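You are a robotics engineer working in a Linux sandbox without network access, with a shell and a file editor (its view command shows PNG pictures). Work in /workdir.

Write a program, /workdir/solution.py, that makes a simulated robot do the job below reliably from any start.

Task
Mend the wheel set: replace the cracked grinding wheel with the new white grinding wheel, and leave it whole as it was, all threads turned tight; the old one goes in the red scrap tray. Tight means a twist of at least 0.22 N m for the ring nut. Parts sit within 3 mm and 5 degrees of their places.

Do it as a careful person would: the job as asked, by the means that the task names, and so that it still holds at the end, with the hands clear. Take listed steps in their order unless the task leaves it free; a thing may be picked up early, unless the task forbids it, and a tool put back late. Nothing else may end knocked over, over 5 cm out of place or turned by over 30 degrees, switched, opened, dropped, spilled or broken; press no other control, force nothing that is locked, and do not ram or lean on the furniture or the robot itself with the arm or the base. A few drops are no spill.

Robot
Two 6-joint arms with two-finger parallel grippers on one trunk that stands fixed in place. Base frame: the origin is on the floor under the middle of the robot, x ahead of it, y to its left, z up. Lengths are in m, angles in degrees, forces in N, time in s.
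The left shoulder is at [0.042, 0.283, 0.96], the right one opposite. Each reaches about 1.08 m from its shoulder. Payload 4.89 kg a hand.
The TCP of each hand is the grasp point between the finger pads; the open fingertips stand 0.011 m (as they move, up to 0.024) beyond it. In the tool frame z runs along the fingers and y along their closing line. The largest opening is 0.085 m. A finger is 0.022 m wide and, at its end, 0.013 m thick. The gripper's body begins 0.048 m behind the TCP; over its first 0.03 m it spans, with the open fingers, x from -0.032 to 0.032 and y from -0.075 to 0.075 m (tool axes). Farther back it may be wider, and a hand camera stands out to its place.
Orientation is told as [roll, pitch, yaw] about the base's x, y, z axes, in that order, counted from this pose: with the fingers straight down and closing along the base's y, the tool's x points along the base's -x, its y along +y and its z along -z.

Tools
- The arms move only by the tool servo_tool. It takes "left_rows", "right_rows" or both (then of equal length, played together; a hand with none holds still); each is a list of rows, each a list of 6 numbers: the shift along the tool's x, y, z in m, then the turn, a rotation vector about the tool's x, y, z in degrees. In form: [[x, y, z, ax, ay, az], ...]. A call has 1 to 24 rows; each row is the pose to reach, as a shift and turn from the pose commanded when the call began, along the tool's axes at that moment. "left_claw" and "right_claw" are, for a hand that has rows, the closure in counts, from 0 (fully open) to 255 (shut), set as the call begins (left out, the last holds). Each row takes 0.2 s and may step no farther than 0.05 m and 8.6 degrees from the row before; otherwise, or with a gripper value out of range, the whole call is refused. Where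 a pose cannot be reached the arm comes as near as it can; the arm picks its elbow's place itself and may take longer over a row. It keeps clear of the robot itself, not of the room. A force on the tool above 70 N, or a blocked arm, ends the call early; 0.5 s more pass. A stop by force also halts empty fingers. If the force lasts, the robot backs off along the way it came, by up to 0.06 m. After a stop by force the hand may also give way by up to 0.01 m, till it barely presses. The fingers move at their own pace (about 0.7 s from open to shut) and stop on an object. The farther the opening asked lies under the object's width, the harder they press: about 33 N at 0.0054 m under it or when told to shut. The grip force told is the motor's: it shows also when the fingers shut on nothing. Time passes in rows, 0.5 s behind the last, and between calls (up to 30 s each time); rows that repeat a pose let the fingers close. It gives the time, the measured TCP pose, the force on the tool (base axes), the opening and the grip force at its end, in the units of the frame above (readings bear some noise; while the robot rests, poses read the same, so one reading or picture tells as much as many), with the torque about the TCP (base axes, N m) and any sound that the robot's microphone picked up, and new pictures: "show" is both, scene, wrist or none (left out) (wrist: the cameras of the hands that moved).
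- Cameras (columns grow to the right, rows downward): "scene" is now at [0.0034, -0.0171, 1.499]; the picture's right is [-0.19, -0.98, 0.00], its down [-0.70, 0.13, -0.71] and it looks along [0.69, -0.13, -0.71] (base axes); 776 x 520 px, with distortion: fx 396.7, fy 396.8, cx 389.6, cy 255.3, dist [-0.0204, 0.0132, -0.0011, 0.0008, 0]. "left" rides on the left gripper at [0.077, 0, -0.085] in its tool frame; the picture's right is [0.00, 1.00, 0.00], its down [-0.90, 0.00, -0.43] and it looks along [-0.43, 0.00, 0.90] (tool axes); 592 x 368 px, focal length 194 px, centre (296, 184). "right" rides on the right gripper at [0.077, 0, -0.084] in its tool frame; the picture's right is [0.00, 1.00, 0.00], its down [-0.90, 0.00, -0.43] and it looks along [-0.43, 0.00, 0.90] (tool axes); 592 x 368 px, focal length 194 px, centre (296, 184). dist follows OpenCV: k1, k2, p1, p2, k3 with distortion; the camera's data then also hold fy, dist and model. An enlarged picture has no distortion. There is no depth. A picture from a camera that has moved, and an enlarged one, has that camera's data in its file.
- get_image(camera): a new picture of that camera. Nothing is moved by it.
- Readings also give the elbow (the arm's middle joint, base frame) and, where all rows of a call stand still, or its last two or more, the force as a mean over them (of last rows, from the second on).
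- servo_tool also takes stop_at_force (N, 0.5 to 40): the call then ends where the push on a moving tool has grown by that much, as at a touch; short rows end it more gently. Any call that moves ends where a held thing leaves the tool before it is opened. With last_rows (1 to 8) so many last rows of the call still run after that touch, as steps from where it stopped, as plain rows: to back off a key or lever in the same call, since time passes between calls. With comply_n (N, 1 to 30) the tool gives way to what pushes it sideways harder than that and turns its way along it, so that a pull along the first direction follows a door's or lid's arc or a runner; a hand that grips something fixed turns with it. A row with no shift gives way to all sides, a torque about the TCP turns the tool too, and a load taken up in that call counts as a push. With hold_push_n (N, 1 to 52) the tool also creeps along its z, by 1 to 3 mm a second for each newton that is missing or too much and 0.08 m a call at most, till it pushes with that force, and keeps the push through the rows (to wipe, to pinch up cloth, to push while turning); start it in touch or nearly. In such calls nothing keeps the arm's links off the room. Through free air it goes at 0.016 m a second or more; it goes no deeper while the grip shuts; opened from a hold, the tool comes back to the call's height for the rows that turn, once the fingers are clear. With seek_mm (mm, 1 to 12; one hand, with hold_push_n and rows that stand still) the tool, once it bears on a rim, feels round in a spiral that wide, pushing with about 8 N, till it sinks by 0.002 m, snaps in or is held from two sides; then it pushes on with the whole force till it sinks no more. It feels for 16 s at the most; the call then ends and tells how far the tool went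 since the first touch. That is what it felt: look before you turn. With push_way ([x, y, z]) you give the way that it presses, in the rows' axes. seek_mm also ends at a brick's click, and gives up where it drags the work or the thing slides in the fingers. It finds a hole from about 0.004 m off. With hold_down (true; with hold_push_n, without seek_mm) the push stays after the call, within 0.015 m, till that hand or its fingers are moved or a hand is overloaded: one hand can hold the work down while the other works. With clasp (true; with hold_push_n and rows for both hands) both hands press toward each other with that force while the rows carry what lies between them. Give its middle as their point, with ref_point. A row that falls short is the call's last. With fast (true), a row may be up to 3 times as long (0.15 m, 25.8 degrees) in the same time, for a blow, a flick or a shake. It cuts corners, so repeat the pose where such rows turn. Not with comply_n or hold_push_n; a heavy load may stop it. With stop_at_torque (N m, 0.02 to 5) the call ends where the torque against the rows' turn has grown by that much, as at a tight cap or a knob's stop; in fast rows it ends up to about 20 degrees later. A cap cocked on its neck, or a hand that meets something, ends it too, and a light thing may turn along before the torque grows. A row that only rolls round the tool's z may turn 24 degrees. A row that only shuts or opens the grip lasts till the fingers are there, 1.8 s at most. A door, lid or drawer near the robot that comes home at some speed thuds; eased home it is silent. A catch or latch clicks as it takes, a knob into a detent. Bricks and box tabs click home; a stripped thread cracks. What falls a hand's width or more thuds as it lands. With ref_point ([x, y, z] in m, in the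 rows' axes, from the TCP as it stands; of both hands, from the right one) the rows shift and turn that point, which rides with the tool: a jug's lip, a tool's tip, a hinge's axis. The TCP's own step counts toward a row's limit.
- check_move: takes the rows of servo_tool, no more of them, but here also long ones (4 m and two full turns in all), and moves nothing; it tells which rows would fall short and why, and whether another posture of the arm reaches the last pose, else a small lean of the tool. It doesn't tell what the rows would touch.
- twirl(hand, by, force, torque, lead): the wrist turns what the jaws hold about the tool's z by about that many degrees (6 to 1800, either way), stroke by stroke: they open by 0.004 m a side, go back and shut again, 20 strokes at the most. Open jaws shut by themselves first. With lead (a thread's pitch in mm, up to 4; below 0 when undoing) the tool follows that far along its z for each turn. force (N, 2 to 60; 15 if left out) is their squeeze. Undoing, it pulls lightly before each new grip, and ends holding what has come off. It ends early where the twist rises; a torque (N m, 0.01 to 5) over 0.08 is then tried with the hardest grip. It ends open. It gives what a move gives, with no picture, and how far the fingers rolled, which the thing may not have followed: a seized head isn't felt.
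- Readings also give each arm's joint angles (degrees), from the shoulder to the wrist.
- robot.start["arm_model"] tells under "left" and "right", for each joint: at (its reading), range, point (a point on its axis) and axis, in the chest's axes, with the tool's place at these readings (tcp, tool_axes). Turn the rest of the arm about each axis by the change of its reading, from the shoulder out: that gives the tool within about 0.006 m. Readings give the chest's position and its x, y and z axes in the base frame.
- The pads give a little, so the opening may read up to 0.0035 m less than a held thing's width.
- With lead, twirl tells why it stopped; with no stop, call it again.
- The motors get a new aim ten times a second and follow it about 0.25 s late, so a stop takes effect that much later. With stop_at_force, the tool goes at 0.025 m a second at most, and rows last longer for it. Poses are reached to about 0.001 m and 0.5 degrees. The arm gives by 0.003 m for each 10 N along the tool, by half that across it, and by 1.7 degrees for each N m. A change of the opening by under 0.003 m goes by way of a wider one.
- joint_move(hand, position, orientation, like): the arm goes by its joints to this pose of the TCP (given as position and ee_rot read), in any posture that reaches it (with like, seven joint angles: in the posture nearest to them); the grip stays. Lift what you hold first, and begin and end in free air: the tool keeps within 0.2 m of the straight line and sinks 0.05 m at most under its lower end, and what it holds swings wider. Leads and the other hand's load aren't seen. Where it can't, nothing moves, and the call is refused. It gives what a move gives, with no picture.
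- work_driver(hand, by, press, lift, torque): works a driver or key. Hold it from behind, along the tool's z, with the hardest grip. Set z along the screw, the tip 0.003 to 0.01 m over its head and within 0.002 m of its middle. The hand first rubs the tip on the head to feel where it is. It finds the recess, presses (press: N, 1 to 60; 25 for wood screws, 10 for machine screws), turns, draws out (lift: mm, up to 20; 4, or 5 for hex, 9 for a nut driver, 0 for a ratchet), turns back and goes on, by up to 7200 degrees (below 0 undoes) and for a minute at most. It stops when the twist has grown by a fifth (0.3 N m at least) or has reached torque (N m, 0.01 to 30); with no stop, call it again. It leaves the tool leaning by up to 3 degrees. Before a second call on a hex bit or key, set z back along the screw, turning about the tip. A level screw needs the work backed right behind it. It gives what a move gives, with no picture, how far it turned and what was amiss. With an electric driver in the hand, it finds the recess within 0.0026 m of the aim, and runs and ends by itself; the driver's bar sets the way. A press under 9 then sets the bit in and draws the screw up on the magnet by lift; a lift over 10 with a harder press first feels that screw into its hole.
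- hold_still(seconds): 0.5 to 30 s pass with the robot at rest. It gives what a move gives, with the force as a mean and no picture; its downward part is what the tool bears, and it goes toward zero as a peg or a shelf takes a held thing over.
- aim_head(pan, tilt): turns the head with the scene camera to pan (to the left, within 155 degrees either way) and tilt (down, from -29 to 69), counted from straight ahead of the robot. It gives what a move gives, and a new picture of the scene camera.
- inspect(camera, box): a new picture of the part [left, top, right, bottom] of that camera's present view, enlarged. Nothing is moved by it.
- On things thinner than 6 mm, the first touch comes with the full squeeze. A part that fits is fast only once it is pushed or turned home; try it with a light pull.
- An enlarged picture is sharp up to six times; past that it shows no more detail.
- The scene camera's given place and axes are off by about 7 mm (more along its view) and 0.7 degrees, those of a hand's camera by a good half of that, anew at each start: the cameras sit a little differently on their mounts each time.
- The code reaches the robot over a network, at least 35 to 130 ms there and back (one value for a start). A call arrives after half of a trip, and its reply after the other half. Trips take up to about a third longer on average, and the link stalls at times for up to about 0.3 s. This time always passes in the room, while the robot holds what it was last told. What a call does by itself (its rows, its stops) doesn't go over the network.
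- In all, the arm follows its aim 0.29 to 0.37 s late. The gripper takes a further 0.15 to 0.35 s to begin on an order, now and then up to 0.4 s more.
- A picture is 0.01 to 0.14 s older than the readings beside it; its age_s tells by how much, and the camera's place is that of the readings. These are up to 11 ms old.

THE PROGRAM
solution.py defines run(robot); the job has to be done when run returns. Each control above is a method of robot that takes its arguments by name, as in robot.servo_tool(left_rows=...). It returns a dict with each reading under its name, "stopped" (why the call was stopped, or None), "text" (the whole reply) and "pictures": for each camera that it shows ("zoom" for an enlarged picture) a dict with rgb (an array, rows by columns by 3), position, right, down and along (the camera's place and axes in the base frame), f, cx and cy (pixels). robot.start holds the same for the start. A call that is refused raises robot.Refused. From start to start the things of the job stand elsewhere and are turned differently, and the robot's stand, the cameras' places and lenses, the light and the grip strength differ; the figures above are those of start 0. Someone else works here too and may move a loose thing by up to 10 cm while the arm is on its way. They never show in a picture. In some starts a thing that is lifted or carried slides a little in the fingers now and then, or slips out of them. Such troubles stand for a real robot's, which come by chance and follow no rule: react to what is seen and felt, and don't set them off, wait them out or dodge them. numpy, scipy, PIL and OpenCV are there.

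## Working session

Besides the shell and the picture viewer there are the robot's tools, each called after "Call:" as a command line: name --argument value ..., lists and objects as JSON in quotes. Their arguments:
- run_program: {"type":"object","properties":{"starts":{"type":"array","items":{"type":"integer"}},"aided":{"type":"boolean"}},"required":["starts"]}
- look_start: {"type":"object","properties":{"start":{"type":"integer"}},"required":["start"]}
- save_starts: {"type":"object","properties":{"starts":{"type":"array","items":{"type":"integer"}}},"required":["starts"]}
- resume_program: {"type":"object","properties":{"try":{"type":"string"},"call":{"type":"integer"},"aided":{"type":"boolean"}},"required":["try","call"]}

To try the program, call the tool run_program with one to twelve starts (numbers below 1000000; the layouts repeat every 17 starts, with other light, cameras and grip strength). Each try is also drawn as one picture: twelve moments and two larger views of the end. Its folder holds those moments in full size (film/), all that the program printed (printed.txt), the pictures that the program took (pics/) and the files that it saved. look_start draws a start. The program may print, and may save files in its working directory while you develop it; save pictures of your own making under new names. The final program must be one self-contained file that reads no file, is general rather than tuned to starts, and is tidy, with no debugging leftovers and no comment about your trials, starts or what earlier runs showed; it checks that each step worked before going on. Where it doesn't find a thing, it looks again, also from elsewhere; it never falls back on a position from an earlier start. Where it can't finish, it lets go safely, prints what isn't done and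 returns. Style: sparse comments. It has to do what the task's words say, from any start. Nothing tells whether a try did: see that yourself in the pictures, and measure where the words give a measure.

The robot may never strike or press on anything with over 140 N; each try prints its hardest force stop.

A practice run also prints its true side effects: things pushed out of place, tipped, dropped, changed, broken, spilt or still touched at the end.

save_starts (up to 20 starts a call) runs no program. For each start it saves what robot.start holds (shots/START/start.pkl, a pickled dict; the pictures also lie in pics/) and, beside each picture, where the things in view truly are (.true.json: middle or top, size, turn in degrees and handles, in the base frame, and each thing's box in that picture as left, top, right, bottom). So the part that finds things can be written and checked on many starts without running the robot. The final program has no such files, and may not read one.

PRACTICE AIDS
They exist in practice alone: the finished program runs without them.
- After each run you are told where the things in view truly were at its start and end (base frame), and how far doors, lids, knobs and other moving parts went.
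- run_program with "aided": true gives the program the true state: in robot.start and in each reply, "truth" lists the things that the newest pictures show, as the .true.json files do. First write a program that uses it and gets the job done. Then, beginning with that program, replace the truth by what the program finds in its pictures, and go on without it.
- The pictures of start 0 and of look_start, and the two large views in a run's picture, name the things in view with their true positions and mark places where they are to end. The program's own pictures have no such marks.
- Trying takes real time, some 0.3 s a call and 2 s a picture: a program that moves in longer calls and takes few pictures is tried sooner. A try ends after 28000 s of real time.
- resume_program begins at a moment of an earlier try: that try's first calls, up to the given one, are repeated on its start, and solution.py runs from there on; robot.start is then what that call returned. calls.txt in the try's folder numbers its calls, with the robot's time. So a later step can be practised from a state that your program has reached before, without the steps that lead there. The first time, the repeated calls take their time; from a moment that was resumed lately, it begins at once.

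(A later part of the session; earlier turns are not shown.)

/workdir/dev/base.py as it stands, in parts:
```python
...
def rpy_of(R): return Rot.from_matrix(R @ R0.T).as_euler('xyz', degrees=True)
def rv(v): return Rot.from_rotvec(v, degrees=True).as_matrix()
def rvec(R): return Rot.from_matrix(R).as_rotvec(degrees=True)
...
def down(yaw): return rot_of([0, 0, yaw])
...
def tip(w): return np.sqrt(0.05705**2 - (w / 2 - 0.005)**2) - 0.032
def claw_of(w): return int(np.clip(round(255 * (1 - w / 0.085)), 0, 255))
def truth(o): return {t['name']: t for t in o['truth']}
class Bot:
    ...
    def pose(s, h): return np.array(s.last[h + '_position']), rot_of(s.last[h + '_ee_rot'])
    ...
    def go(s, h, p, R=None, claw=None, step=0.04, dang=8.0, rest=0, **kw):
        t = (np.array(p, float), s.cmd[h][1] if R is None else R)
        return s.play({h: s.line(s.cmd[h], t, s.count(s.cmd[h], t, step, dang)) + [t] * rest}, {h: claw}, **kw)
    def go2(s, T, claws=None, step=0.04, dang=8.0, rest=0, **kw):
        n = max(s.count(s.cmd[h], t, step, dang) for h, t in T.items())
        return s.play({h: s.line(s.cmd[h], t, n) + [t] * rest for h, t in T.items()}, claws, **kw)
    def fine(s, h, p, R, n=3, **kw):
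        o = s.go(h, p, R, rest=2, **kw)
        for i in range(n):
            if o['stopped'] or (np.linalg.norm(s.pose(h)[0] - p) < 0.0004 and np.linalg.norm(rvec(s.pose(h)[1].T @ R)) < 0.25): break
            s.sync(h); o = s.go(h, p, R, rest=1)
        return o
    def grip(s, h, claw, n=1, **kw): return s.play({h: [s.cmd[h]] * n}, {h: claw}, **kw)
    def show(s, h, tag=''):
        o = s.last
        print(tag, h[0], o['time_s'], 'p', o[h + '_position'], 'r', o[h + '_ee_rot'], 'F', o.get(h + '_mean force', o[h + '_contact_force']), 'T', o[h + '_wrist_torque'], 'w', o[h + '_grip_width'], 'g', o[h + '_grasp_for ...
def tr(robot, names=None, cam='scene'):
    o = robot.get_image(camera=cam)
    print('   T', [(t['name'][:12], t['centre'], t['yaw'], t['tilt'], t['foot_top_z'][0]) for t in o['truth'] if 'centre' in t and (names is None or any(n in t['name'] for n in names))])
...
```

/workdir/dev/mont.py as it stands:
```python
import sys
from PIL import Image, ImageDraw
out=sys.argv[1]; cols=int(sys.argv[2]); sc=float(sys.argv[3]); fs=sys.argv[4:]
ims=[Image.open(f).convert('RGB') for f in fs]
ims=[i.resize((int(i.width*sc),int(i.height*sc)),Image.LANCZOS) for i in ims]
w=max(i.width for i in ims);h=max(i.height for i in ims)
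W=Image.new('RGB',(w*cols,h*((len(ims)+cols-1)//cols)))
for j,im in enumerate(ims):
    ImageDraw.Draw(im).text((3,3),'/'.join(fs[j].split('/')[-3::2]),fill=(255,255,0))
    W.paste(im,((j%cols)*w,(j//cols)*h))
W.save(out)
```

View /workdir/pics/a.png

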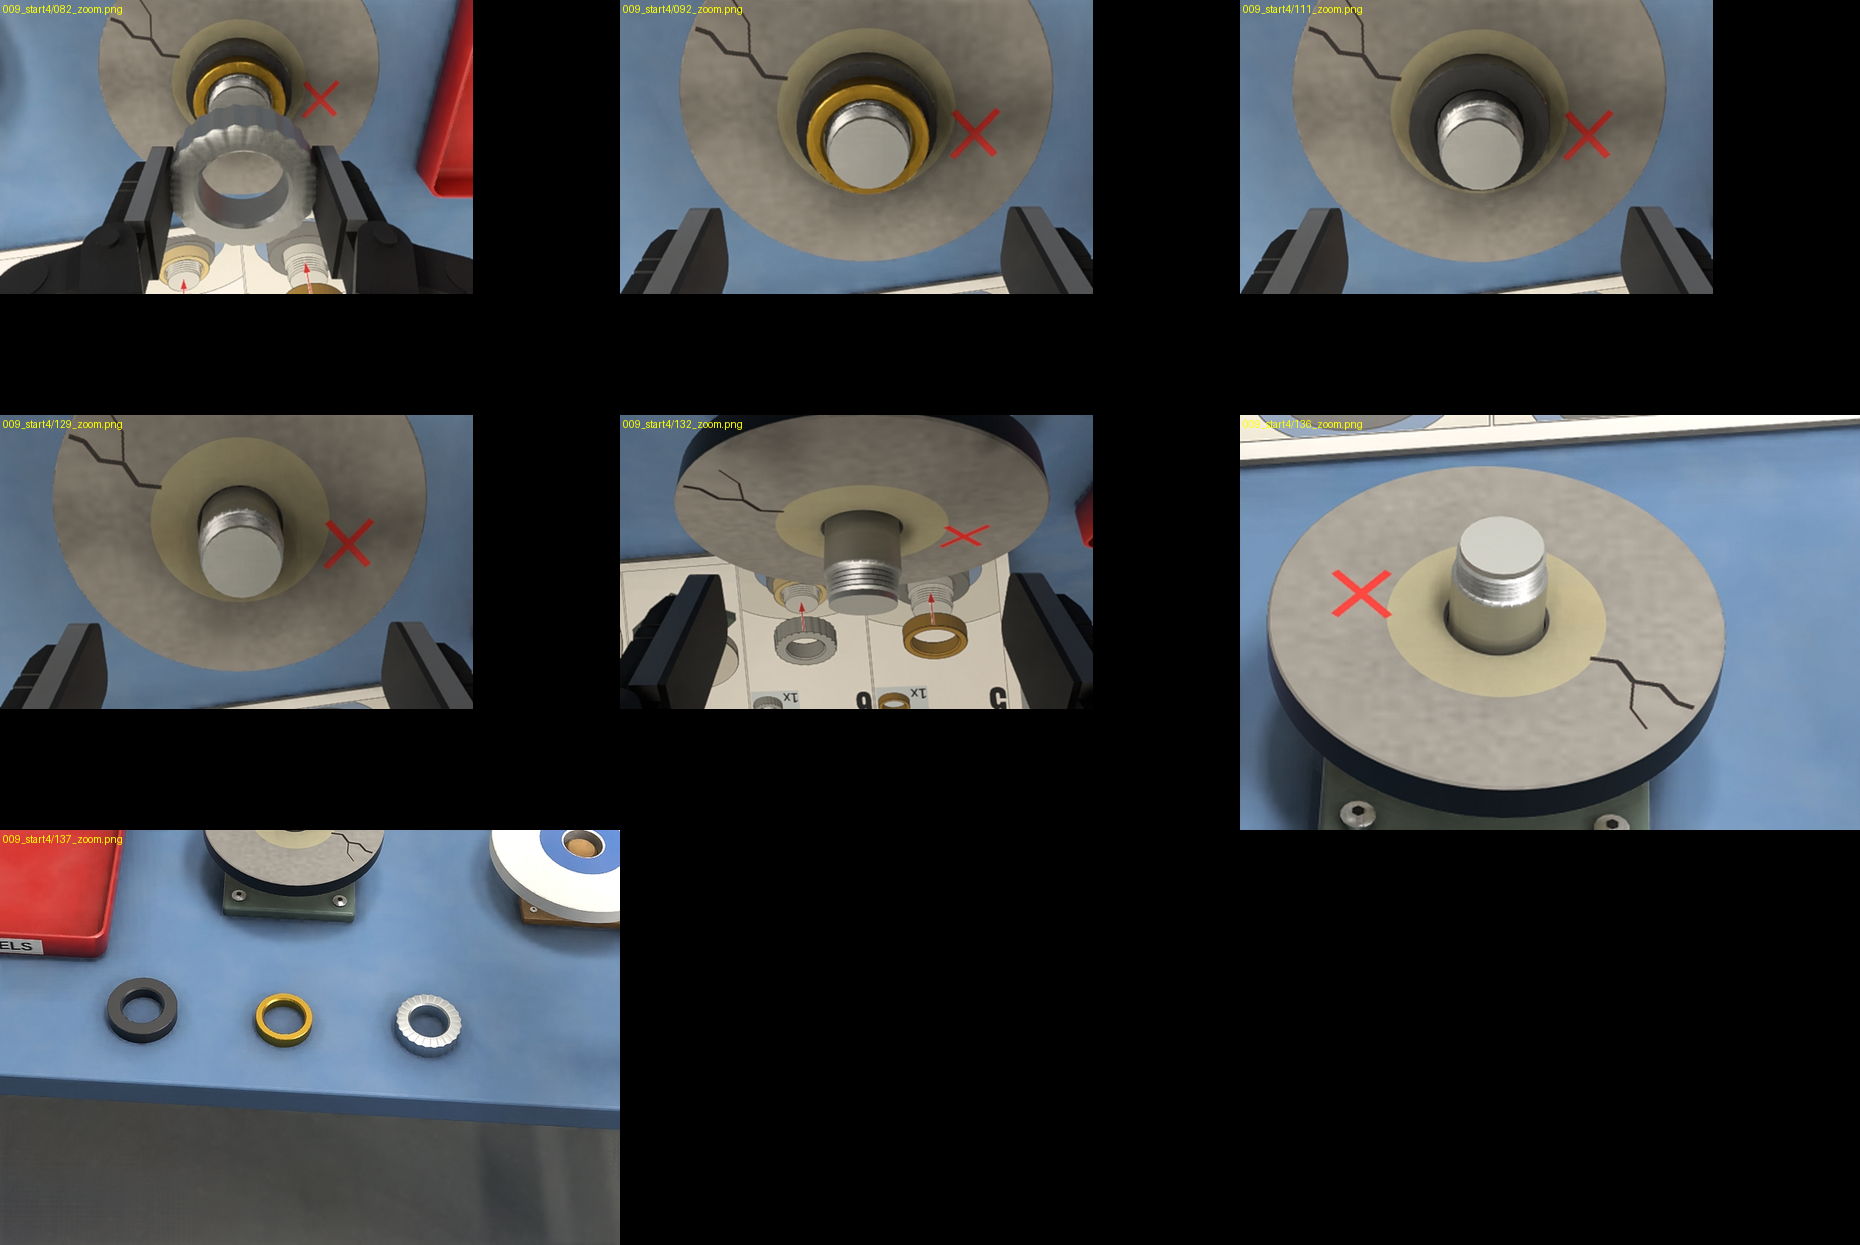

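```bash
cd /workdir; cat > dev/kin.py <<'EOF'
import pickle, numpy as np
from scipy.optimize import least_squares
from base import *
S=pickle.load(open('/workdir/shots/0/start.pkl','rb')); M=S['arm_model']
J=[0,1,3,4,5,6]
def fk(h,q,pts=False):
    m=M[h]; R=np.eye(3); t=np.zeros(3); P=[]
    for j,a in zip(J,q):
        ax=np.array(m['axis'][j]); ax/=np.linalg.norm(ax); p=np.array(m['point'][j])
        P.append(R@p+t+[0,0,.96])
        r=rv(ax*(a-m['at'][j])); t=t+R@(p-r@p); R=R@r
    T=(R@np.array(m['tcp'])+t+[0,0,.96], R@np.array(m['tool_axes']).T)
    return (T,P) if pts else T
def ik(h,p,R,q0=None):
    m=M[h]; q0=np.array([m['at'][j] for j in J]) if q0 is None else q0
    def f(q):
        a,b=fk(h,q); return np.r_[(a-p)*1000,rvec(b.T@R)*3]
    s=least_squares(f,q0); return s.x,np.linalg.norm(s.fun)
def clasp_pose(c,az,beta,w,r=0.075):
    u=np.array([np.cos(np.radians(az)),np.sin(np.radians(az)),0]); b=np.radians(beta)
    z=-u*np.sin(b)-Z*np.cos(b); x=-u*np.cos(b)+Z*np.sin(b); y=np.cross(z,x)
    edge=c+u*np.sqrt(r*r-w*w/4)
    return edge-z*tip(w)-x*0.011, np.c_[x,y,z]
if __name__=='__main__':
    for name,c,phi,bl,br in [('hub',(0.868,-0.12),0,15,15),('hub',(0.868,0.08),0,15,15),('hub',(0.718,-0.12),0,15,15),('stage',(0.56,0.08),0,15,15),
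       ('white',(0.868,-0.31),30,40,15),('white',(0.868,-0.31),30,35,35),('white',(0.868,-0.31),20,45,15),('white',(0.868,-0.36),30,45,15),('white',(0.768,-0.36),30,40,15),('white',(0.718,-0.16),30,40,15),('hub',(0.868,0.08),0,40,15)]:
        c=np.array([*c,0.77]); out=[]
        for h,az,be in (('left',90+phi,bl),('right',-90+phi,br)):
            p,R=clasp_pose(c,az,be,0.06); q0=np.array([25,50,60,110,90,115. if h=='left' else -65]);
            if h=='right': q0[5]=115
            q,e=ik(h,p,R,q0); out.append((np.round(q).astype(int).tolist(),round(e,1)))
        print(name,c[:2],phi,bl,br,out)
EOF
cd dev; python3 kin.py
```

```text
hub [ 0.868 -0.12 ] 0 15 15 [([17, 72, 29, 106, 76, 108], np.float64(0.0)), ([1, 57, 58, 116, 75, 91], np.float64(0.0))]
hub [0.868 0.08 ] 0 15 15 [([4, 59, 56, 116, 75, 94], np.float64(0.0)), ([15, 68, 38, 110, 76, 105], np.float64(0.0))]
hub [ 0.718 -0.12 ] 0 15 15 [([21, 51, 73, 129, 76, 111], np.float64(0.0)), ([2, 40, 93, 133, 75, 92], np.float64(0.0))]
stage [0.56 0.08] 0 15 15 [([7, 27, 118, 147, 75, 97], np.float64(0.0)), ([23, 35, 105, 146, 76, 113], np.float64(0.0))]
white [ 0.868 -0.31 ] 30 40 15 [([28, 75, 40, 150, 70, 155], np.float64(0.0)), ([-10, 67, 36, 93, 79, 49], np.float64(0.0))]
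white [ 0.868 -0.31 ] 30 35 35 [([29, 76, 35, 141, 73, 154], np.float64(0.0)), ([-14, 86, 0, 62, 65, 41], np.float64(6.0))]
white [ 0.868 -0.31 ] 20 45 15 [([25, 78, 36, 149, 60, 145], np.float64(0.0)), ([-11, 62, 46, 100, 77, 58], np.float64(0.0))]
white [ 0.868 -0.36 ] 30 45 15 [([30, 82, 28, 151, 70, 158], np.float64(0.0)), ([-13, 68, 35, 92, 79, 46], np.float64(0.0))]
white [ 0.768 -0.36 ] 30 40 15 [([35, 69, 54, 160, 74, 160], np.float64(0.0)), ([-15, 51, 68, 108, 79, 44], np.float64(0.0))]
white [ 0.718 -0.16 ] 30 40 15 [([23, 51, 95, 179, 67, 150], np.float64(0.0)), ([0, 46, 78, 117, 77, 59], np.float64(0.0))]
hub [0.868 0.08 ] 0 40 15 [([-3, 60, 61, 119, 50, 86], np.float64(0.0)), ([15, 68, 38, 110, 76, 105], np.float64(0.0))]
```

```bash
cd /workdir; cat >> dev/base.py <<'EOF'
def clasp_pose(c,az,beta,w,r=0.075):
    u=np.array([np.cos(np.radians(az)),np.sin(np.radians(az)),0]); b=np.radians(beta)
    z=-u*np.sin(b)-Z*np.cos(b); x=-u*np.cos(b)+Z*np.sin(b); y=np.cross(z,x)
    edge=c+u*np.sqrt(r*r-w*w/4)
    return edge-z*tip(w)-x*0.011, np.c_[x,y,z]
EOF
cat dev/base.py > solution.py; cat >> solution.py <<'EOF'
def run(robot):
    b = Bot(robot)
    c = np.array([0.718, -0.02, 0.7795]); w = 0.06
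    def T(c, r, phi=0): return {'left': clasp_pose(c, 90 + phi, 15, w, r), 'right': clasp_pose(c, -90 + phi, 15, w, r)}
    def sh(tag): b.show('left', tag); b.show('right', tag)
    b.go2(T(c + Z * 0.12, 0.13), {'left': claw_of(w), 'right': claw_of(w)})
    b.go2(T(c + Z * 0.04, 0.085), rest=1)
    b.go2(T(c, 0.085), step=0.01, rest=2, show='both'); sh('beside')
    for r in (0.077, 0.075, 0.074, 0.073, 0.072):
        b.go2(T(c, r), step=0.003, rest=3); sh('r %.3f' % r)
    for dz in (0.005, 0.02, 0.06):
        b.go2(T(c + Z * dz, r), step=0.004, rest=3); sh('lift %.3f' % dz); tr(robot, ['cracked', 'hub'], 'left')
    b.grip('left', claw_of(w), show='both')
    c2 = np.array([0.718, 0.24, 0.8395])
    b.go2(T(c2, r), step=0.015, rest=3, show='both'); sh('over tray'); tr(robot, ['cracked', 'hub'], 'left')
    c2[2] = 0.724 + 0.0075 + 0.004
    b.go2(T(c2, r), step=0.01, rest=3, show='both'); sh('low'); tr(robot, ['cracked', 'hub'], 'left')
    c2[2] -= 0.005
    b.go2(T(c2, r), step=0.002, rest=3); sh('down')
    b.go2(T(c2, 0.081), step=0.002, rest=3); sh('open')
    b.go2(T(c2 + Z * 0.15, 0.085), step=0.02); tr(robot, ['cracked', 'hub'], 'left')
EOF
```

```text
(no output)
```

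Call:
resume_program --try "009_start4" --call 109 --aided true

```text
start 4: the program ran to its end; ended at 200 s after 23 calls; force stops 0; side effects: none; picture: runs/010_start4/film.png
truly, at the start (base frame, m): wheel hub middle [0.718, -0.02, 0.791], turned -90.0 degrees; white grinding wheel middle [0.718, -0.26, 0.767], turned -90.0 degrees; wheel flange middle [0.718, -0.02, 0.793], turned -90.0 degrees; spacer ring middle [0.718, -0.02, 0.805], turned -90.0 degrees; ring nut middle [0.718, -0.02, 0.819], turned -90.0 degrees; cracked grinding wheel middle [0.718, -0.02, 0.779], turned -90.0 degrees; wheel scrap top [0.718, 0.24, 0.724], turned -90.0 degrees; red scrap tray middle [0.718, 0.24, 0.735], turned -90.0 degrees
truly, at the end (base frame, m): wheel hub middle [0.718, -0.02, 0.791], turned -90.0 degrees; wheel flange middle [0.56, 0.09, 0.726], turned -87.0 degrees; spacer ring middle [0.558, -0.019, 0.725], turned -87.0 degrees; ring nut middle [0.558, -0.129, 0.727], turned 134.0 degrees; cracked grinding wheel middle [0.718, 0.241, 0.731], turned -87.0 degrees; wheel scrap top [0.718, 0.24, 0.724], turned -90.0 degrees; red scrap tray middle [0.718, 0.24, 0.735], turned -90.0 degrees; leaflet middle [0.986, -0.101, 0.853], turned -80.0 degrees
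06 g 1.4   
lift 0.005 l 177.2 p [0.7187, 0.0633, 0.799] r [0.1, 14.5, 90.1] F [-0.37, 8.42, -2.71] T [0.17, -0.02, -0.01] w 0.0607 g 0.2   
lift 0.005 r 177.2 p [0.7184, -0.1023, 0.7985] r [-0.4, 14.7, -90.0] F [-1.42, -9.21, -2.86] T [-0.17, -0.02, 0.16] w 0.0606 g 1.9   
   T [('wheel hub', [0.718, -0.02, 0.791], -89.0, 0, 0.762), ('cracked grin', [0.719, -0.02, 0.783], -87.0, 0, 0.775)]
lift 0.020 l 179.4 p [0.7186, 0.0635, 0.8133] r [0.1, 14.6, 90.3] F [1.67, 7.14, -2.57] T [0.13, 0.02, 0.1] w 0.0608 g 0.4   
lift 0.020 r 179.4 p [0.7191, -0.1023, 0.8137] r [-0.3, 14.7, -89.8] F [-1.9, -7.57, -2.55] T [-0.15, -0.05, 0.2] w 0.0606 g 2.0   
   T [('wheel hub', [0.718, -0.02, 0.791], -90.0, 0, 0.762), ('cracked grin', [0.719, -0.019, 0.797], -87.0, 1, 0.789)]
lift 0.060 l 182.8 p [0.7183, 0.0632, 0.8532] r [0.1, 14.5, 90.2] F [0.41, 8.69, -2.55] T [0.17, 0.02, -0.01] w 0.0608 g 1.2   
lift 0.060 r 182.8 p [0.7182, -0.1028, 0.8537] r [-0.3, 14.7, -90.0] F [-0.44, -8.49, -2.66] T [-0.16, 0.03, 0.08] w 0.0606 g 1.0   
   T [('wheel hub', [0.718, -0.02, 0.791], -90.0, 0, 0.762), ('cracked grin', [0.718, -0.02, 0.837], -87.0, 1, 0.828)]
over tray l 188.7 p [0.7181, 0.3239, 0.854] r [0.0, 14.6, 90.3] F [1.08, 7.67, -2.66] T [0.13, 0.0, 0.05] w 0.0608 g 1.7   
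over tray r 188.7 p [0.7184, 0.1582, 0.8548] r [-0.3, 14.7, -89.9] F [-1.0, -7.4, -2.46] T [-0.13, 0.0, 0.1] w 0.0606 g 1.3   
   T [('wheel hub', [0.718, -0.02, 0.791], -90.0, 0, 0.762), ('cracked grin', [0.718, 0.241, 0.837], -87.0, 1, 0.828)]
low l 192.3 p [0.7181, 0.3232, 0.7495] r [0.0, 14.6, 90.1] F [0.29, 8.89, -1.97] T [0.14, -0.01, 0.01] w 0.0608 g 1.1   
low r 192.3 p [0.7177, 0.1575, 0.7498] r [-0.3, 14.6, -90.1] F [-0.59, -8.89, -2.56] T [-0.15, -0.02, 0.05] w 0.0606 g 1.8   
   T [('wheel hub', [0.718, -0.02, 0.791], -90.0, 0, 0.762), ('cracked grin', [0.718, 0.24, 0.733], -87.0, 1, 0.724)]
down l 195.1 p [0.7186, 0.3241, 0.7467] r [-0.3, 14.5, 90.2] F [-1.07, 9.12, 2.85] T [0.12, -0.02, 0.07] w 0.0598 g 4.5   
down r 195.1 p [0.7186, 0.1581, 0.748] r [-0.2, 14.8, -90.2] F [-0.51, -9.73, 1.79] T [-0.11, 0.07, -0.09] w 0.0606 g 2.2   
open l 197.4 p [0.7175, 0.3305, 0.7461] r [-0.3, 14.8, 90.0] F [0.21, -0.14, 0.1] T [0.04, -0.01, 0.0] w 0.0606 g 0.0   
open r 197.4 p [0.7184, 0.1507, 0.7466] r [-0.2, 15.1, -90.0] F [0.21, -0.11, 0.09] T [-0.04, -0.01, 0.01] w 0.0603 g 0.1   
   T [('wheel hub', [0.718, -0.02, 0.791], -90.0, 0, 0.762), ('cracked grin', [0.718, 0.241, 0.731], -87.0, 0, 0.724)]
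```

```bash
cd /workdir; head -20 runs/010_start4/printed.txt | cut -c1-220; ls runs/010_start4/pics | tail -40 | grep png | tr '\n' ' '
```

```text
beside l 167.7 p [0.7179, 0.0745, 0.7952] r [0.0, 15.0, 90.1] F [-0.02, 0.22, 0.3] T [0.03, 0.0, -0.03] w 0.0603 g 0.1   
beside r 167.7 p [0.718, -0.1134, 0.7943] r [-0.2, 15.1, -90.0] F [0.16, -0.15, 0.02] T [-0.01, 0.01, 0.0] w 0.0602 g 0.1   
r 0.077 l 169.6 p [0.7183, 0.0664, 0.7956] r [0.0, 15.0, 90.0] F [0.12, -0.14, 0.03] T [0.02, 0.02, 0.02] w 0.0603 g 0.0   
r 0.077 r 169.6 p [0.7178, -0.1059, 0.7949] r [-0.2, 15.1, -90.0] F [-0.04, 0.16, 0.09] T [0.01, -0.02, 0.01] w 0.0602 g 0.1   
r 0.075 l 171.1 p [0.7185, 0.0645, 0.7954] r [0.0, 15.0, 90.0] F [-0.28, -0.3, 0.05] T [-0.01, 0.01, 0.02] w 0.0603 g 0.0   
r 0.075 r 171.1 p [0.7177, -0.1039, 0.795] r [-0.2, 15.1, -90.0] F [0.15, 0.17, -0.12] T [-0.01, -0.01, 0.0] w 0.0602 g 0.1   
r 0.074 l 172.6 p [0.7179, 0.0631, 0.7955] r [-0.1, 14.9, 90.1] F [1.03, 2.28, -0.09] T [0.07, -0.02, 0.06] w 0.0603 g 0.8   
r 0.074 r 172.6 p [0.7177, -0.1033, 0.7952] r [-0.2, 15.1, -90.0] F [0.34, -2.06, 0.26] T [-0.05, -0.01, 0.04] w 0.0602 g 0.1   
r 0.073 l 174.1 p [0.7181, 0.0633, 0.7956] r [0.0, 14.8, 90.1] F [0.36, 3.89, 0.15] T [0.05, 0.0, 0.05] w 0.0603 g 0.6   
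r 0.073 r 174.1 p [0.7182, -0.1029, 0.7951] r [-0.3, 14.9, -90.0] F [-1.38, -5.64, 0.51] T [-0.08, 0.02, 0.14] w 0.0606 g 1.2   
r 0.072 l 175.5 p [0.7184, 0.0633, 0.7956] r [0.0, 14.6, 90.0] F [-0.84, 8.29, 0.37] T [0.13, -0.02, -0.06] w 0.0607 g 0.8   
r 0.072 r 175.5 p [0.7179, -0.1025, 0.795] r [-0.3, 14.8, -90.1] F [-0.36, -8.95, 0.51] T [-0.12, 0.03, 0.04] w 0.0606 g 1.4   
lift 0.005 l 177.2 p [0.7187, 0.0633, 0.799] r [0.1, 14.5, 90.1] F [-0.37, 8.42, -2.71] T [0.17, -0.02, -0.01] w 0.0607 g 0.2   
lift 0.005 r 177.2 p [0.7184, -0.1023, 0.7985] r [-0.4, 14.7, -90.0] F [-1.42, -9.21, -2.86] T [-0.17, -0.02, 0.16] w 0.0606 g 1.9   
   T [('wheel hub', [0.718, -0.02, 0.791], -89.0, 0, 0.762), ('cracked grin', [0.719, -0.02, 0.783], -87.0, 0, 0.775)]
lift 0.020 l 179.4 p [0.7186, 0.0635, 0.8133] r [0.1, 14.6, 90.3] F [1.67, 7.14, -2.57] T [0.13, 0.02, 0.1] w 0.0608 g 0.4   
lift 0.020 r 179.4 p [0.7191, -0.1023, 0.8137] r [-0.3, 14.7, -89.8] F [-1.9, -7.57, -2.55] T [-0.15, -0.05, 0.2] w 0.0606 g 2.0   
   T [('wheel hub', [0.718, -0.02, 0.791], -90.0, 0, 0.762), ('cracked grin', [0.719, -0.019, 0.797], -87.0, 1, 0.789)]
lift 0.060 l 182.8 p [0.7183, 0.0632, 0.8532] r [0.1, 14.5, 90.2] F [0.41, 8.69, -2.55] T [0.17, 0.02, -0.01] w 0.0608 g 1.2   
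lift 0.060 r 182.8 p [0.7182, -0.1028, 0.8537] r [-0.3, 14.7, -90.0] F [-0.44, -8.49, -2.66] T [-0.16, 0.03, 0.08] w 0.0606 g 1.0   
136_scene.png 139_left.png 139_right.png 139_scene.png 147_left.png 149_left.png 151_left.png 152_left.png 152_scene.png 153_left.png 153_right.png 153_scene.png 154_left.png 155_left.png 155_right.png 155_scene.png 156_left.png 160_left.png 
```

```bash
cd /workdir; P=runs/010_start4/pics; python3 dev/mont.py pics/a.png 2 0.9 $P/139_scene.png $P/139_left.png $P/152_scene.png $P/152_left.png $P/155_scene.png $P/155_right.png
```

```text
(no output)
```

View /workdir/pics/a.png

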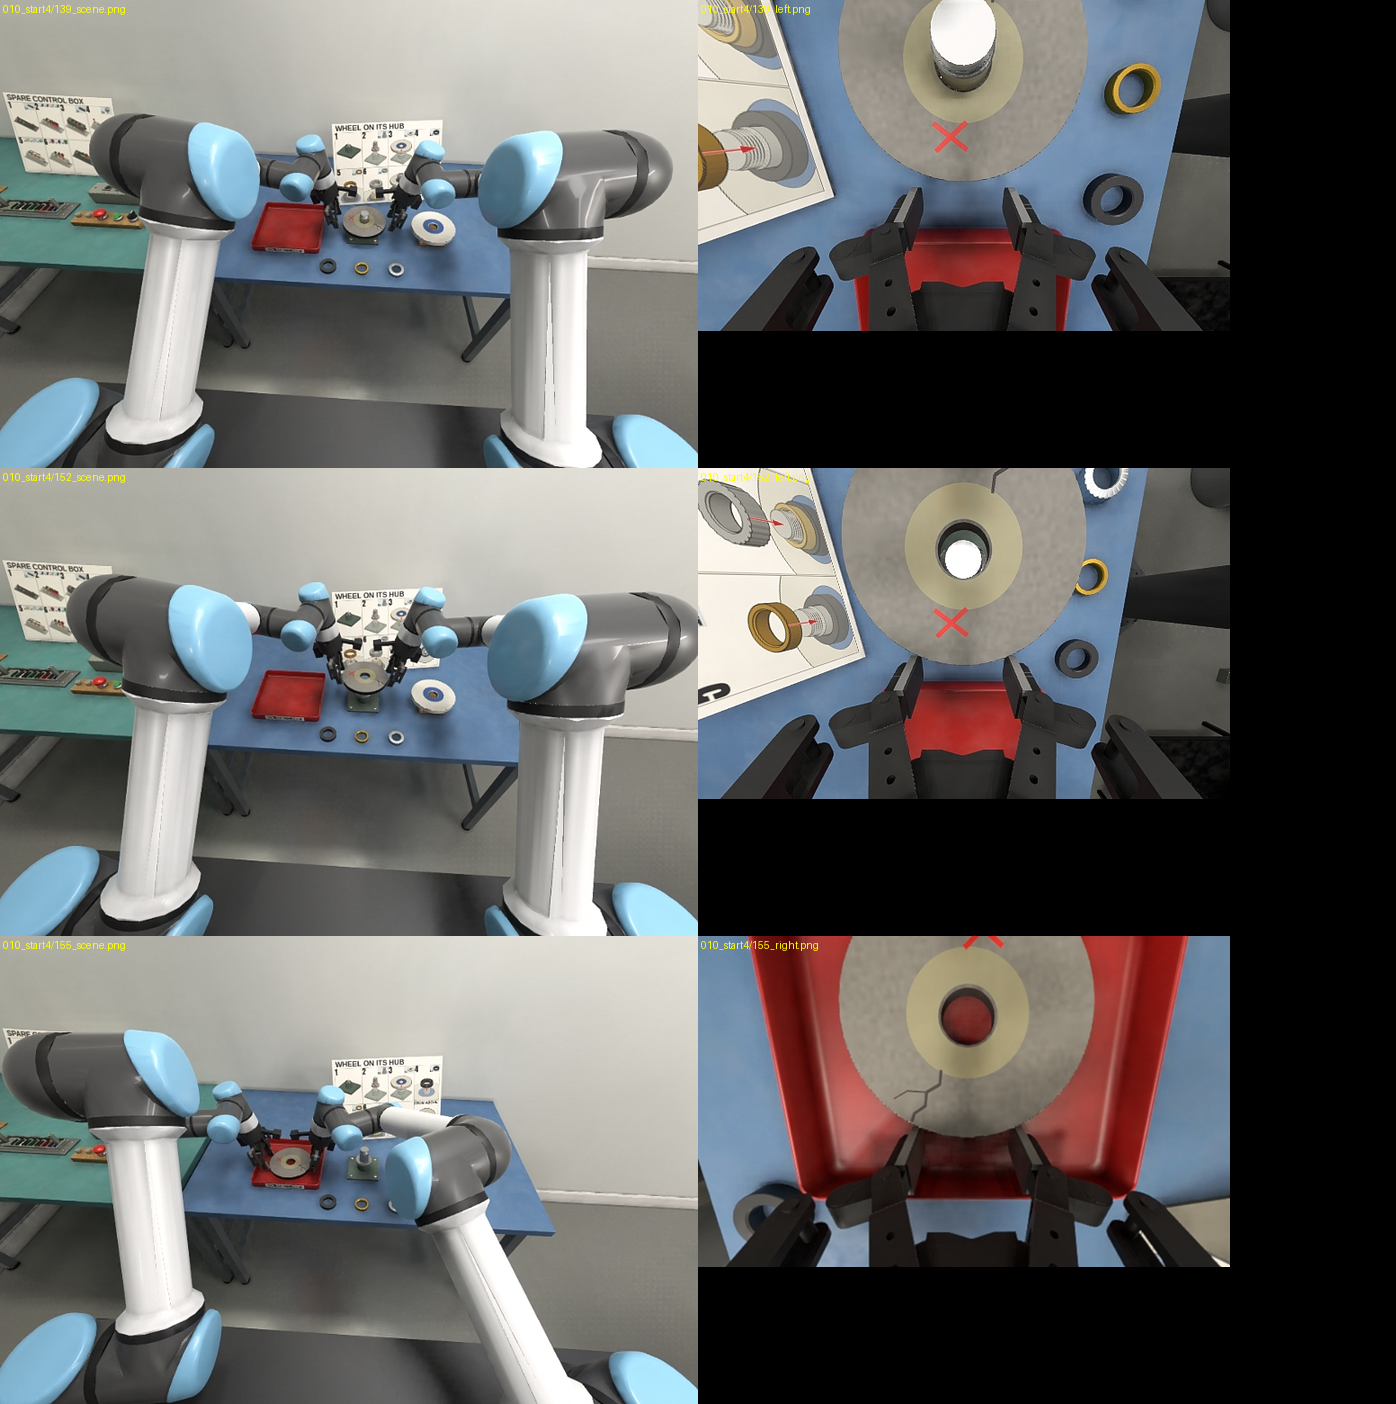

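```bash
cd /workdir; cat dev/base.py > solution.py; cat >> solution.py <<'EOF'
def run(robot):
    b = Bot(robot)
    hub = np.array([0.718, -0.02, 0.7795]); w = 0.06; c = np.array([0.718, -0.26, 0.7675])
    def T(c, r, phi=0): return {'left': clasp_pose(c, 90 + phi, 40, w, r), 'right': clasp_pose(c, -90 + phi, 15, w, r)}
    def sh(tag): b.show('left', tag); b.show('right', tag)
    b.go2(T(hub + Z * 0.12, 0.1), {'left': claw_of(w), 'right': claw_of(w)})
    b.go2(T(c + Z * 0.09, 0.09, 30), rest=1, show='wrist')
    b.go2(T(c, 0.085, 30), step=0.01, rest=2, show='both'); sh('beside')
    for r in (0.075, 0.072, 0.069):
        b.go2(T(c, r, 30), step=0.003, rest=3); sh('r %.3f' % r)
    for dz in (0.01, 0.072):
        b.go2(T(c + Z * dz, r, 30), step=0.006, rest=3); sh('lift %.3f' % dz); tr(robot, ['white', 'hub'], 'left')
    b.go2(T(hub + Z * 0.06, r), step=0.015, rest=3, show='both'); sh('over hub'); tr(robot, ['white', 'hub'], 'left')
    o = b.go2(T(hub + Z * 0.02, r), step=0.004, rest=3, stop_at_force=5); sh('on'); tr(robot, ['white', 'hub'], 'left')
    o = b.go2(T(hub + Z * 0.000, r), step=0.004, rest=3); sh('down'); tr(robot, ['white', 'hub'], 'left')
    b.go2(T(hub, 0.083), step=0.002, rest=1); sh('open')
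    b.go2(T(hub + Z * 0.12, 0.11), step=0.02); tr(robot, ['white', 'hub'], 'left')
    b.go2({'left': (np.array([0.55, 0.32, 1.0]), D), 'right': (np.array([0.6, -0.1, 0.92]), D)})
    h = 'right'; c = hub * [1, 1, 0]
    spots = [c + [-0.16, -0.109, 0], c + [-0.16, 0.001, 0], c + [-0.159, 0.11, 0]]
    for s, zb, w in ((spots[2], 0.787, 0.054), (spots[1], 0.8, 0.044), (spots[0], 0.818, 0.05)):
        b.go(h, s + Z * 0.85, D, claw=30)
        b.fine(h, s + Z * (0.722 + tip(w)), D); b.grip(h, claw_of(w - 0.008)); b.show(h, 'gripped')
        b.go(h, s + Z * 0.855, D); b.fine(h, c + Z * 0.85, D)
        o = b.go(h, c + Z * (zb - 0.002 + tip(w)), step=0.003, stop_at_force=4); b.show(h, 'set')
        if w == 0.05: break
        b.grip(h, 30); b.go(h, c + Z * 0.87); tr(robot, ['flange', 'spacer'], h)
    tr(robot, ['nut'], h)
EOF
```

```text
(no output)
```

Call:
resume_program --try "010_start4" --call 132 --aided true

```text
start 4: the program ran to its end; ended at 292 s after 61 calls; force stops 0; side effects: wheel nut is still touched; picture: runs/011_start4/film.png
truly, at the start (base frame, m): wheel hub middle [0.718, -0.02, 0.791], turned -90.0 degrees; white grinding wheel middle [0.718, -0.26, 0.767], turned -90.0 degrees; wheel flange middle [0.718, -0.02, 0.793], turned -90.0 degrees; spacer ring middle [0.718, -0.02, 0.805], turned -90.0 degrees; ring nut middle [0.718, -0.02, 0.819], turned -90.0 degrees; cracked grinding wheel middle [0.718, -0.02, 0.779], turned -90.0 degrees; wheel scrap top [0.718, 0.24, 0.724], turned -90.0 degrees; red scrap tray middle [0.718, 0.24, 0.735], turned -90.0 degrees
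truly, at the end (base frame, m): wheel hub middle [0.718, -0.02, 0.791], turned -90.0 degrees; white grinding wheel middle [0.718, -0.02, 0.779], turned -120.0 degrees; wheel flange middle [0.718, -0.02, 0.793], turned -85.0 degrees; spacer ring middle [0.718, -0.019, 0.805], turned -87.0 degrees; ring nut middle [0.718, -0.02, 0.826], turned 134.0 degrees; cracked grinding wheel middle [0.718, 0.241, 0.731], turned -87.0 degrees; wheel scrap top [0.718, 0.24, 0.724], turned -90.0 degrees; leaflet middle [0.986, -0.101, 0.853], turned -80.0 degrees; red scrap tray middle [0.718, 0.24, 0.735], turned -90.0 degrees
p [0.7186, -0.1019, 0.8114] r [0.1, 14.4, -89.9] F [1.55, -12.99, -3.19] T [-0.25, 0.02, 0.05] w 0.0607 g 2.3   
   T [('wheel hub', [0.718, -0.02, 0.791], -90.0, 0, 0.762), ('white grindi', [0.719, -0.019, 0.797], -120.0, 1, 0.787)]
down l 228.8 p [0.7189, 0.0674, 0.7899] r [-0.1, 39.9, 89.8] F [-0.93, 14.2, 0.97] T [0.11, -0.05, -0.26] w 0.0614 g 4.6   
down r 228.8 p [0.7188, -0.1026, 0.7947] r [0.5, 14.5, -89.6] F [0.62, -13.99, 1.46] T [-0.16, -0.09, 0.12] w 0.0613 g 2.9   
   T [('wheel hub', [0.718, -0.02, 0.791], -90.0, 0, 0.762), ('white grindi', [0.719, -0.02, 0.78], -120.0, 0, 0.772)]
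open l 230.2 p [0.7187, 0.0682, 0.7897] r [0.0, 40.1, 89.8] F [-1.0, 1.8, 0.3] T [0.03, -0.01, -0.04] w 0.0599 g 0.3  stopped in row 4 (left hand): the held thing left the tool; the commanded pose is now the measured o 
open r 230.2 p [0.7184, -0.1028, 0.7949] r [0.4, 14.9, -89.8] F [-0.1, -0.6, 0.8] T [0.0, 0.01, -0.03] w 0.0603 g 0.2  stopped in row 4 (left hand): the held thing left the tool; the commanded pose is now the measured o 
   T [('wheel hub', [0.718, -0.02, 0.791], -90.0, 0, 0.762), ('white grindi', [0.718, -0.02, 0.779], -120.0, 0, 0.772)]
gripped r 242.4 p [0.5587, 0.0899, 0.7431] r [0.2, -0.4, 0.1] F [-0.06, -0.21, 0.42] T [-0.04, 0.02, 0.02] w 0.0539 g 33.4   
set r 251.4 p [0.7186, -0.0202, 0.8299] r [0.0, -0.1, 0.1] F [0.7, 0.4, -1.3] T [0.02, 0.01, -0.03] w 0.0539 g 32.8  stopped in row 9 (right hand): the force on the tool changed by as much as was asked; the commanded  
   T [('wheel flange', [0.719, -0.02, 0.793], -85.0, 0, 0.787), ('spacer ring', [0.558, -0.019, 0.725], -87.0, 0, 0.72)]
gripped r 262.8 p [0.5586, -0.0197, 0.7448] r [0.1, 0.2, 0.3] F [-0.12, 0.08, 0.34] T [-0.02, 0.01, -0.02] w 0.044 g 33.2   
set r 272.2 p [0.7186, -0.0197, 0.8247] r [-0.4, -0.1, 0.2] F [-0.5, -0.3, 0.5] T [-0.01, -0.02, 0.01] w 0.044 g 33.5  stopped in row 10 (right hand): the force on the tool changed by as much as was asked; the commanded 
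   T [('wheel flange', [0.719, -0.02, 0.793], -85.0, 0, 0.787), ('spacer ring', [0.718, -0.02, 0.805], -87.0, 0, 0.8)]
gripped r 283.3 p [0.5584, -0.1275, 0.7435] r [0.0, 0.1, -0.3] F [0.02, -0.19, 0.04] T [-0.02, 0.01, 0.02] w 0.0485 g 32.8   
set r 291.6 p [0.718, -0.0197, 0.842] r [0.1, 0.0, -0.4] F [0.1, -0.9, -1.3] T [-0.09, 0.03, -0.03] w 0.0485 g 33.8  stopped in row 5 (right hand): the force on the tool changed by as much as was asked; the commanded  
   T [('ring nut', [0.718, -0.02, 0.826], 134.0, 0, 0.818)]
```

```bash
cd /workdir; head -17 runs/011_start4/printed.txt | cut -c1-200; tail -2 runs/011_start4/calls.txt
```

```text
beside l 207.3 p [0.6682, -0.1737, 0.7774] r [0.1, 40.0, 119.9] F [-0.29, 0.17, -0.18] T [-0.01, -0.02, 0.03] w 0.0598 g 0.1   
beside r 207.3 p [0.766, -0.3429, 0.7814] r [0.1, 15.1, -60.1] F [0.04, -0.06, 0.02] T [-0.02, 0.0, 0.02] w 0.0604 g 0.1   
r 0.075 l 209.4 p [0.6742, -0.1822, 0.7774] r [0.1, 40.0, 119.9] F [0.13, 0.25, -0.21] T [0.0, 0.03, 0.0] w 0.0598 g 0.1   
r 0.075 r 209.4 p [0.761, -0.3324, 0.7815] r [0.1, 15.1, -60.1] F [0.04, -0.09, 0.0] T [0.03, 0.0, -0.01] w 0.0604 g 0.1   
r 0.072 l 211.1 p [0.6748, -0.1835, 0.7774] r [0.1, 39.9, 119.8] F [-2.13, 2.82, 0.31] T [0.02, 0.03, -0.13] w 0.0607 g 0.7   
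r 0.072 r 211.1 p [0.7598, -0.3316, 0.7822] r [0.1, 14.9, -59.9] F [2.19, -4.5, -0.67] T [-0.08, -0.01, 0.09] w 0.0604 g 0.3   
r 0.069 l 212.8 p [0.6751, -0.1839, 0.7772] r [0.3, 39.6, 119.8] F [-7.75, 11.86, 1.82] T [0.03, 0.07, -0.2] w 0.0612 g 3.6   
r 0.069 r 212.8 p [0.7596, -0.3315, 0.7823] r [0.2, 14.5, -60.0] F [7.17, -12.55, -0.61] T [-0.18, -0.09, 0.13] w 0.0607 g 0.8   
lift 0.010 l 214.5 p [0.6754, -0.1837, 0.7848] r [0.3, 39.3, 119.8] F [-6.7, 11.6, -2.37] T [0.11, 0.09, -0.19] w 0.0608 g 2.1   
lift 0.010 r 214.5 p [0.7599, -0.3314, 0.7908] r [0.2, 14.4, -59.9] F [6.95, -11.29, -2.61] T [-0.2, -0.12, 0.18] w 0.0607 g 0.8   
   T [('white grindi', [0.718, -0.26, 0.775], -90.0, 0, 0.767)]
lift 0.072 l 218.1 p [0.6755, -0.184, 0.8469] r [0.2, 39.3, 119.7] F [-8.59, 12.72, -2.44] T [0.14, 0.03, -0.22] w 0.0608 g 3.3   
lift 0.072 r 218.1 p [0.7594, -0.3319, 0.8543] r [0.2, 14.3, -60.0] F [8.54, -12.76, -2.52] T [-0.27, -0.11, 0.09] w 0.0607 g 1.9   
   T [('wheel hub', [0.718, -0.02, 0.791], -90.0, 0, 0.762), ('white grindi', [0.718, -0.26, 0.838], -90.0, 1, 0.829)]
over hub l 222.9 p [0.7179, 0.0675, 0.8483] r [0.3, 39.8, 90.3] F [0.01, 12.45, -2.22] T [0.12, -0.01, -0.14] w 0.0614 g 4.4   
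over hub r 222.9 p [0.7186, -0.1026, 0.853] r [0.1, 14.5, -89.6] F [-0.34, -12.26, -2.98] T [-0.19, 0.02, 0.19] w 0.0607 g 1.7   
   T [('wheel hub', [0.718, -0.02, 0.791], -90.0, 0, 0.762), ('white grindi', [0.718, -0.02, 0.838], -119.0, 1, 0.828)]
192 291.6 s servo_tool
193 291.7 s get_image
```

```bash
cd /workdir; cat dev/base.py > solution.py; cat >> solution.py <<'EOF'
def run(robot):
    b = Bot(robot); h = 'right'
    c = np.array([0.718, -0.02, 0.0])
    z = b.pose(h)[0][2] - 0.0015; yaw = 0
    def st(tag):
        o = b.last; t = truth(o)
        print(tag, o['time_s'], o['right_position'][2], o['right_ee_rot'][2], o.get('right_mean force'), o['right_wrist_torque'][2], [(t[n]['yaw'], t[n]['foot_top_z'][0], t[n]['tilt']) for n in ('ring nut', 'wheel hub') if n in t], (o['stopped'] or '')[:150], ' '.join(l for l in o['text'].split('\n') if 'sound' in l or 'hear' in l))
    b.go(h, c + Z * z, down(0), rest=3, show='wrist'); st('press')
    for k in range(8):
        while yaw > -120:
            yaw -= 40 if k < 1 else 120; z -= 0.002 * (40 if k < 1 else 120) / 360
            o = b.go(h, c + Z * z, down(yaw), dang=10, rest=2, show='wrist', stop_at_torque=0.15); st(k)
            if o['stopped']: break
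        if o['stopped']: break
        if k == 0:
            o = b.go(h, c + Z * (z + 0.004), rest=3, show='wrist'); st('pull'); z += 0.0015; b.go(h, c + Z * z)
        b.grip(h, 70)
        b.go(h, c + Z * z, down(0), dang=22); b.go(h, c + Z * z, down(120), dang=22, rest=2); yaw = 120
        b.grip(h, 255)
    yaw = rpy_of(b.cmd[h][1])[2]
    for i in range(12):
        yaw -= 2
        b.go(h, c + Z * z, down(yaw), rest=3, show='wrist'); st('more')
        if b.last['right_wrist_torque'][2] > 0.9: break
    b.grip(h, 50); b.go(h, c + Z * 0.9); tr(robot, ['nut', 'hub'], h)
EOF
```

```text
(no output)
```

Call:
resume_program --try "011_start4" --call 193 --aided true

```text
start 4: the program ran to its end; ended at 392 s after 50 calls; force stops 0; side effects: none; picture: runs/012_start4/film.png
truly, at the start (base frame, m): wheel hub middle [0.718, -0.02, 0.791], turned -90.0 degrees; white grinding wheel middle [0.718, -0.26, 0.767], turned -90.0 degrees; wheel flange middle [0.718, -0.02, 0.793], turned -90.0 degrees; spacer ring middle [0.718, -0.02, 0.805], turned -90.0 degrees; ring nut middle [0.718, -0.02, 0.819], turned -90.0 degrees; cracked grinding wheel middle [0.718, -0.02, 0.779], turned -90.0 degrees; wheel scrap top [0.718, 0.24, 0.724], turned -90.0 degrees; red scrap tray middle [0.718, 0.24, 0.735], turned -90.0 degrees
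truly, at the end (base frame, m): wheel hub middle [0.718, -0.02, 0.791], turned -93.0 degrees; white grinding wheel middle [0.718, -0.02, 0.779], turned -122.0 degrees; wheel flange middle [0.718, -0.02, 0.793], turned -89.0 degrees; spacer ring middle [0.718, -0.02, 0.805], turned -89.0 degrees; ring nut middle [0.559, -0.127, 0.727], turned 134.0 degrees; cracked grinding wheel middle [0.718, 0.241, 0.731], turned -87.0 degrees; wheel scrap top [0.718, 0.24, 0.724], turned -90.0 degrees; leaflet middle [0.986, -0.101, 0.853], turned -80.0 degrees; red scrap tray middle [0.718, 0.24, 0.735], turned -90.0 degrees
press 293.9 0.8448 -0.1 [0.16, -0.02, -0.15] 0.0 [(134.0, 0.72, 0), (-90.0, 0.762, 0)]  
0 295.8 0.845 -40.2 [-0.18, 0.01, -0.07] -0.01 [(134.0, 0.72, 0), (-90.0, 0.762, 0)]  
0 297.7 0.845 -80.3 [0.2, -0.13, -0.07] -0.03 [(134.0, 0.72, 0), (-90.0, 0.762, 0)]  
0 299.6 0.8442 -119.9 [0.1, 0.13, -0.2] 0.01 [(134.0, 0.72, 0), (-90.0, 0.762, 0)]  
pull 301.1 0.8476 -119.9 [-0.12, -0.08, 0.0] 0.0 [(134.0, 0.72, 0), (-90.0, 0.762, 0)]  
1 312.7 0.8448 -0.1 [-0.09, 0.13, 0.0] 0.01 [(134.0, 0.72, 0), (-90.0, 0.762, 0)]  
1 316.2 0.8448 -120.1 [0.04, -0.05, -0.12] -0.01 [(134.0, 0.72, 0), (-90.0, 0.762, 0)]  
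2 327.4 0.8442 -0.1 [-0.22, 0.04, 0.16] 0.01 [(134.0, 0.72, 0), (-90.0, 0.762, 0)]  
2 330.9 0.8438 -120.1 [0.04, 0.1, -0.14] 0.02 [(134.0, 0.72, 0), (-90.0, 0.762, 0)]  
3 341.9 0.8438 -0.4 [-0.68, 0.28, 3.28] 0.04 [(134.0, 0.72, 0), (-90.0, 0.762, 0)]  
3 345.4 0.8438 -120.4 [-0.1, -1.01, 5.7] -0.02 [(134.0, 0.72, 0), (-90.0, 0.762, 0)]  
4 356.8 0.8438 -0.3 [-1.79, 1.48, 6.52] 0.01 [(134.0, 0.72, 0), (-91.0, 0.762, 0)]  
4 361.4 0.8436 -120.1 [-1.39, -0.49, 11.24] 0.05 [(134.0, 0.72, 0), (-91.0, 0.762, 0)]  
5 371.2 0.8437 116.6 None -0.02 [(134.0, 0.72, 0), (-93.0, 0.762, 0)] stopped in row 2 (right hand): the torque grew by the amount asked; the commanded pose is now the measured one 
more 372.7 0.8437 114.6 [0.59, 0.92, 10.14] 0.02 [(134.0, 0.72, 0), (-93.0, 0.762, 0)]  
more 374.2 0.8437 112.7 [0.17, -1.11, 12.12] 0.11 [(134.0, 0.72, 0), (-93.0, 0.762, 0)]  
more 375.7 0.8437 110.8 [-0.9, 1.45, 12.21] 0.04 [(134.0, 0.72, 0), (-93.0, 0.762, 0)]  
more 377.2 0.8437 108.7 [-1.14, 1.15, 12.48] 0.08 [(134.0, 0.72, 0), (-93.0, 0.762, 0)]  
more 378.7 0.8437 106.8 [-1.75, -1.16, 12.65] 0.1 [(134.0, 0.72, 0), (-93.0, 0.762, 0)]  
more 380.2 0.8437 104.8 [-1.61, 1.03, 10.36] 0.11 [(134.0, 0.72, 0), (-93.0, 0.762, 0)]  
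more 381.7 0.8437 102.9 [-0.6, -0.12, 10.76] 0.07 [(134.0, 0.72, 0), (-93.0, 0.762, 0)]  
more 383.2 0.8437 101.1 [0.89, -0.79, 10.19] 0.03 [(134.0, 0.72, 0), (-93.0, 0.762, 0)]  
more 384.7 0.8437 98.9 [0.07, -0.73, 12.35] 0.12 [(134.0, 0.72, 0), (-93.0, 0.762, 0)]  
more 386.1 0.8437 97.1 [0.28, -1.05, 12.04] 0.12 [(134.0, 0.72, 0), (-93.0, 0.762, 0)]  
more 387.6 0.8438 94.6 [-1.72, -0.8, 10.94] 0.05 [(134.0, 0.72, 0), (-93.0, 0.762, 0)]  
more 389.1 0.8437 92.7 [0.0, -1.04, 10.28] 0.05 [(134.0, 0.72, 0), (-93.0, 0.762, 0)]  
   T [('wheel hub', [0.718, -0.02, 0.791], -93.0, 0, 0.762), ('ring nut', [0.559, -0.127, 0.727], 134.0, 0, 0.72)]
```

```bash
cd /workdir; head -12 runs/012_start4/printed.txt | cut -c1-200
```

```text
press 293.9 0.8448 -0.1 [0.16, -0.02, -0.15] 0.0 [(134.0, 0.72, 0), (-90.0, 0.762, 0)]  
0 295.8 0.845 -40.2 [-0.18, 0.01, -0.07] -0.01 [(134.0, 0.72, 0), (-90.0, 0.762, 0)]  
0 297.7 0.845 -80.3 [0.2, -0.13, -0.07] -0.03 [(134.0, 0.72, 0), (-90.0, 0.762, 0)]  
0 299.6 0.8442 -119.9 [0.1, 0.13, -0.2] 0.01 [(134.0, 0.72, 0), (-90.0, 0.762, 0)]  
pull 301.1 0.8476 -119.9 [-0.12, -0.08, 0.0] 0.0 [(134.0, 0.72, 0), (-90.0, 0.762, 0)]  
1 312.7 0.8448 -0.1 [-0.09, 0.13, 0.0] 0.01 [(134.0, 0.72, 0), (-90.0, 0.762, 0)]  
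1 316.2 0.8448 -120.1 [0.04, -0.05, -0.12] -0.01 [(134.0, 0.72, 0), (-90.0, 0.762, 0)]  
2 327.4 0.8442 -0.1 [-0.22, 0.04, 0.16] 0.01 [(134.0, 0.72, 0), (-90.0, 0.762, 0)]  
2 330.9 0.8438 -120.1 [0.04, 0.1, -0.14] 0.02 [(134.0, 0.72, 0), (-90.0, 0.762, 0)]  
3 341.9 0.8438 -0.4 [-0.68, 0.28, 3.28] 0.04 [(134.0, 0.72, 0), (-90.0, 0.762, 0)]  
3 345.4 0.8438 -120.4 [-0.1, -1.01, 5.7] -0.02 [(134.0, 0.72, 0), (-90.0, 0.762, 0)]  
4 356.8 0.8438 -0.3 [-1.79, 1.48, 6.52] 0.01 [(134.0, 0.72, 0), (-91.0, 0.762, 0)]  
```

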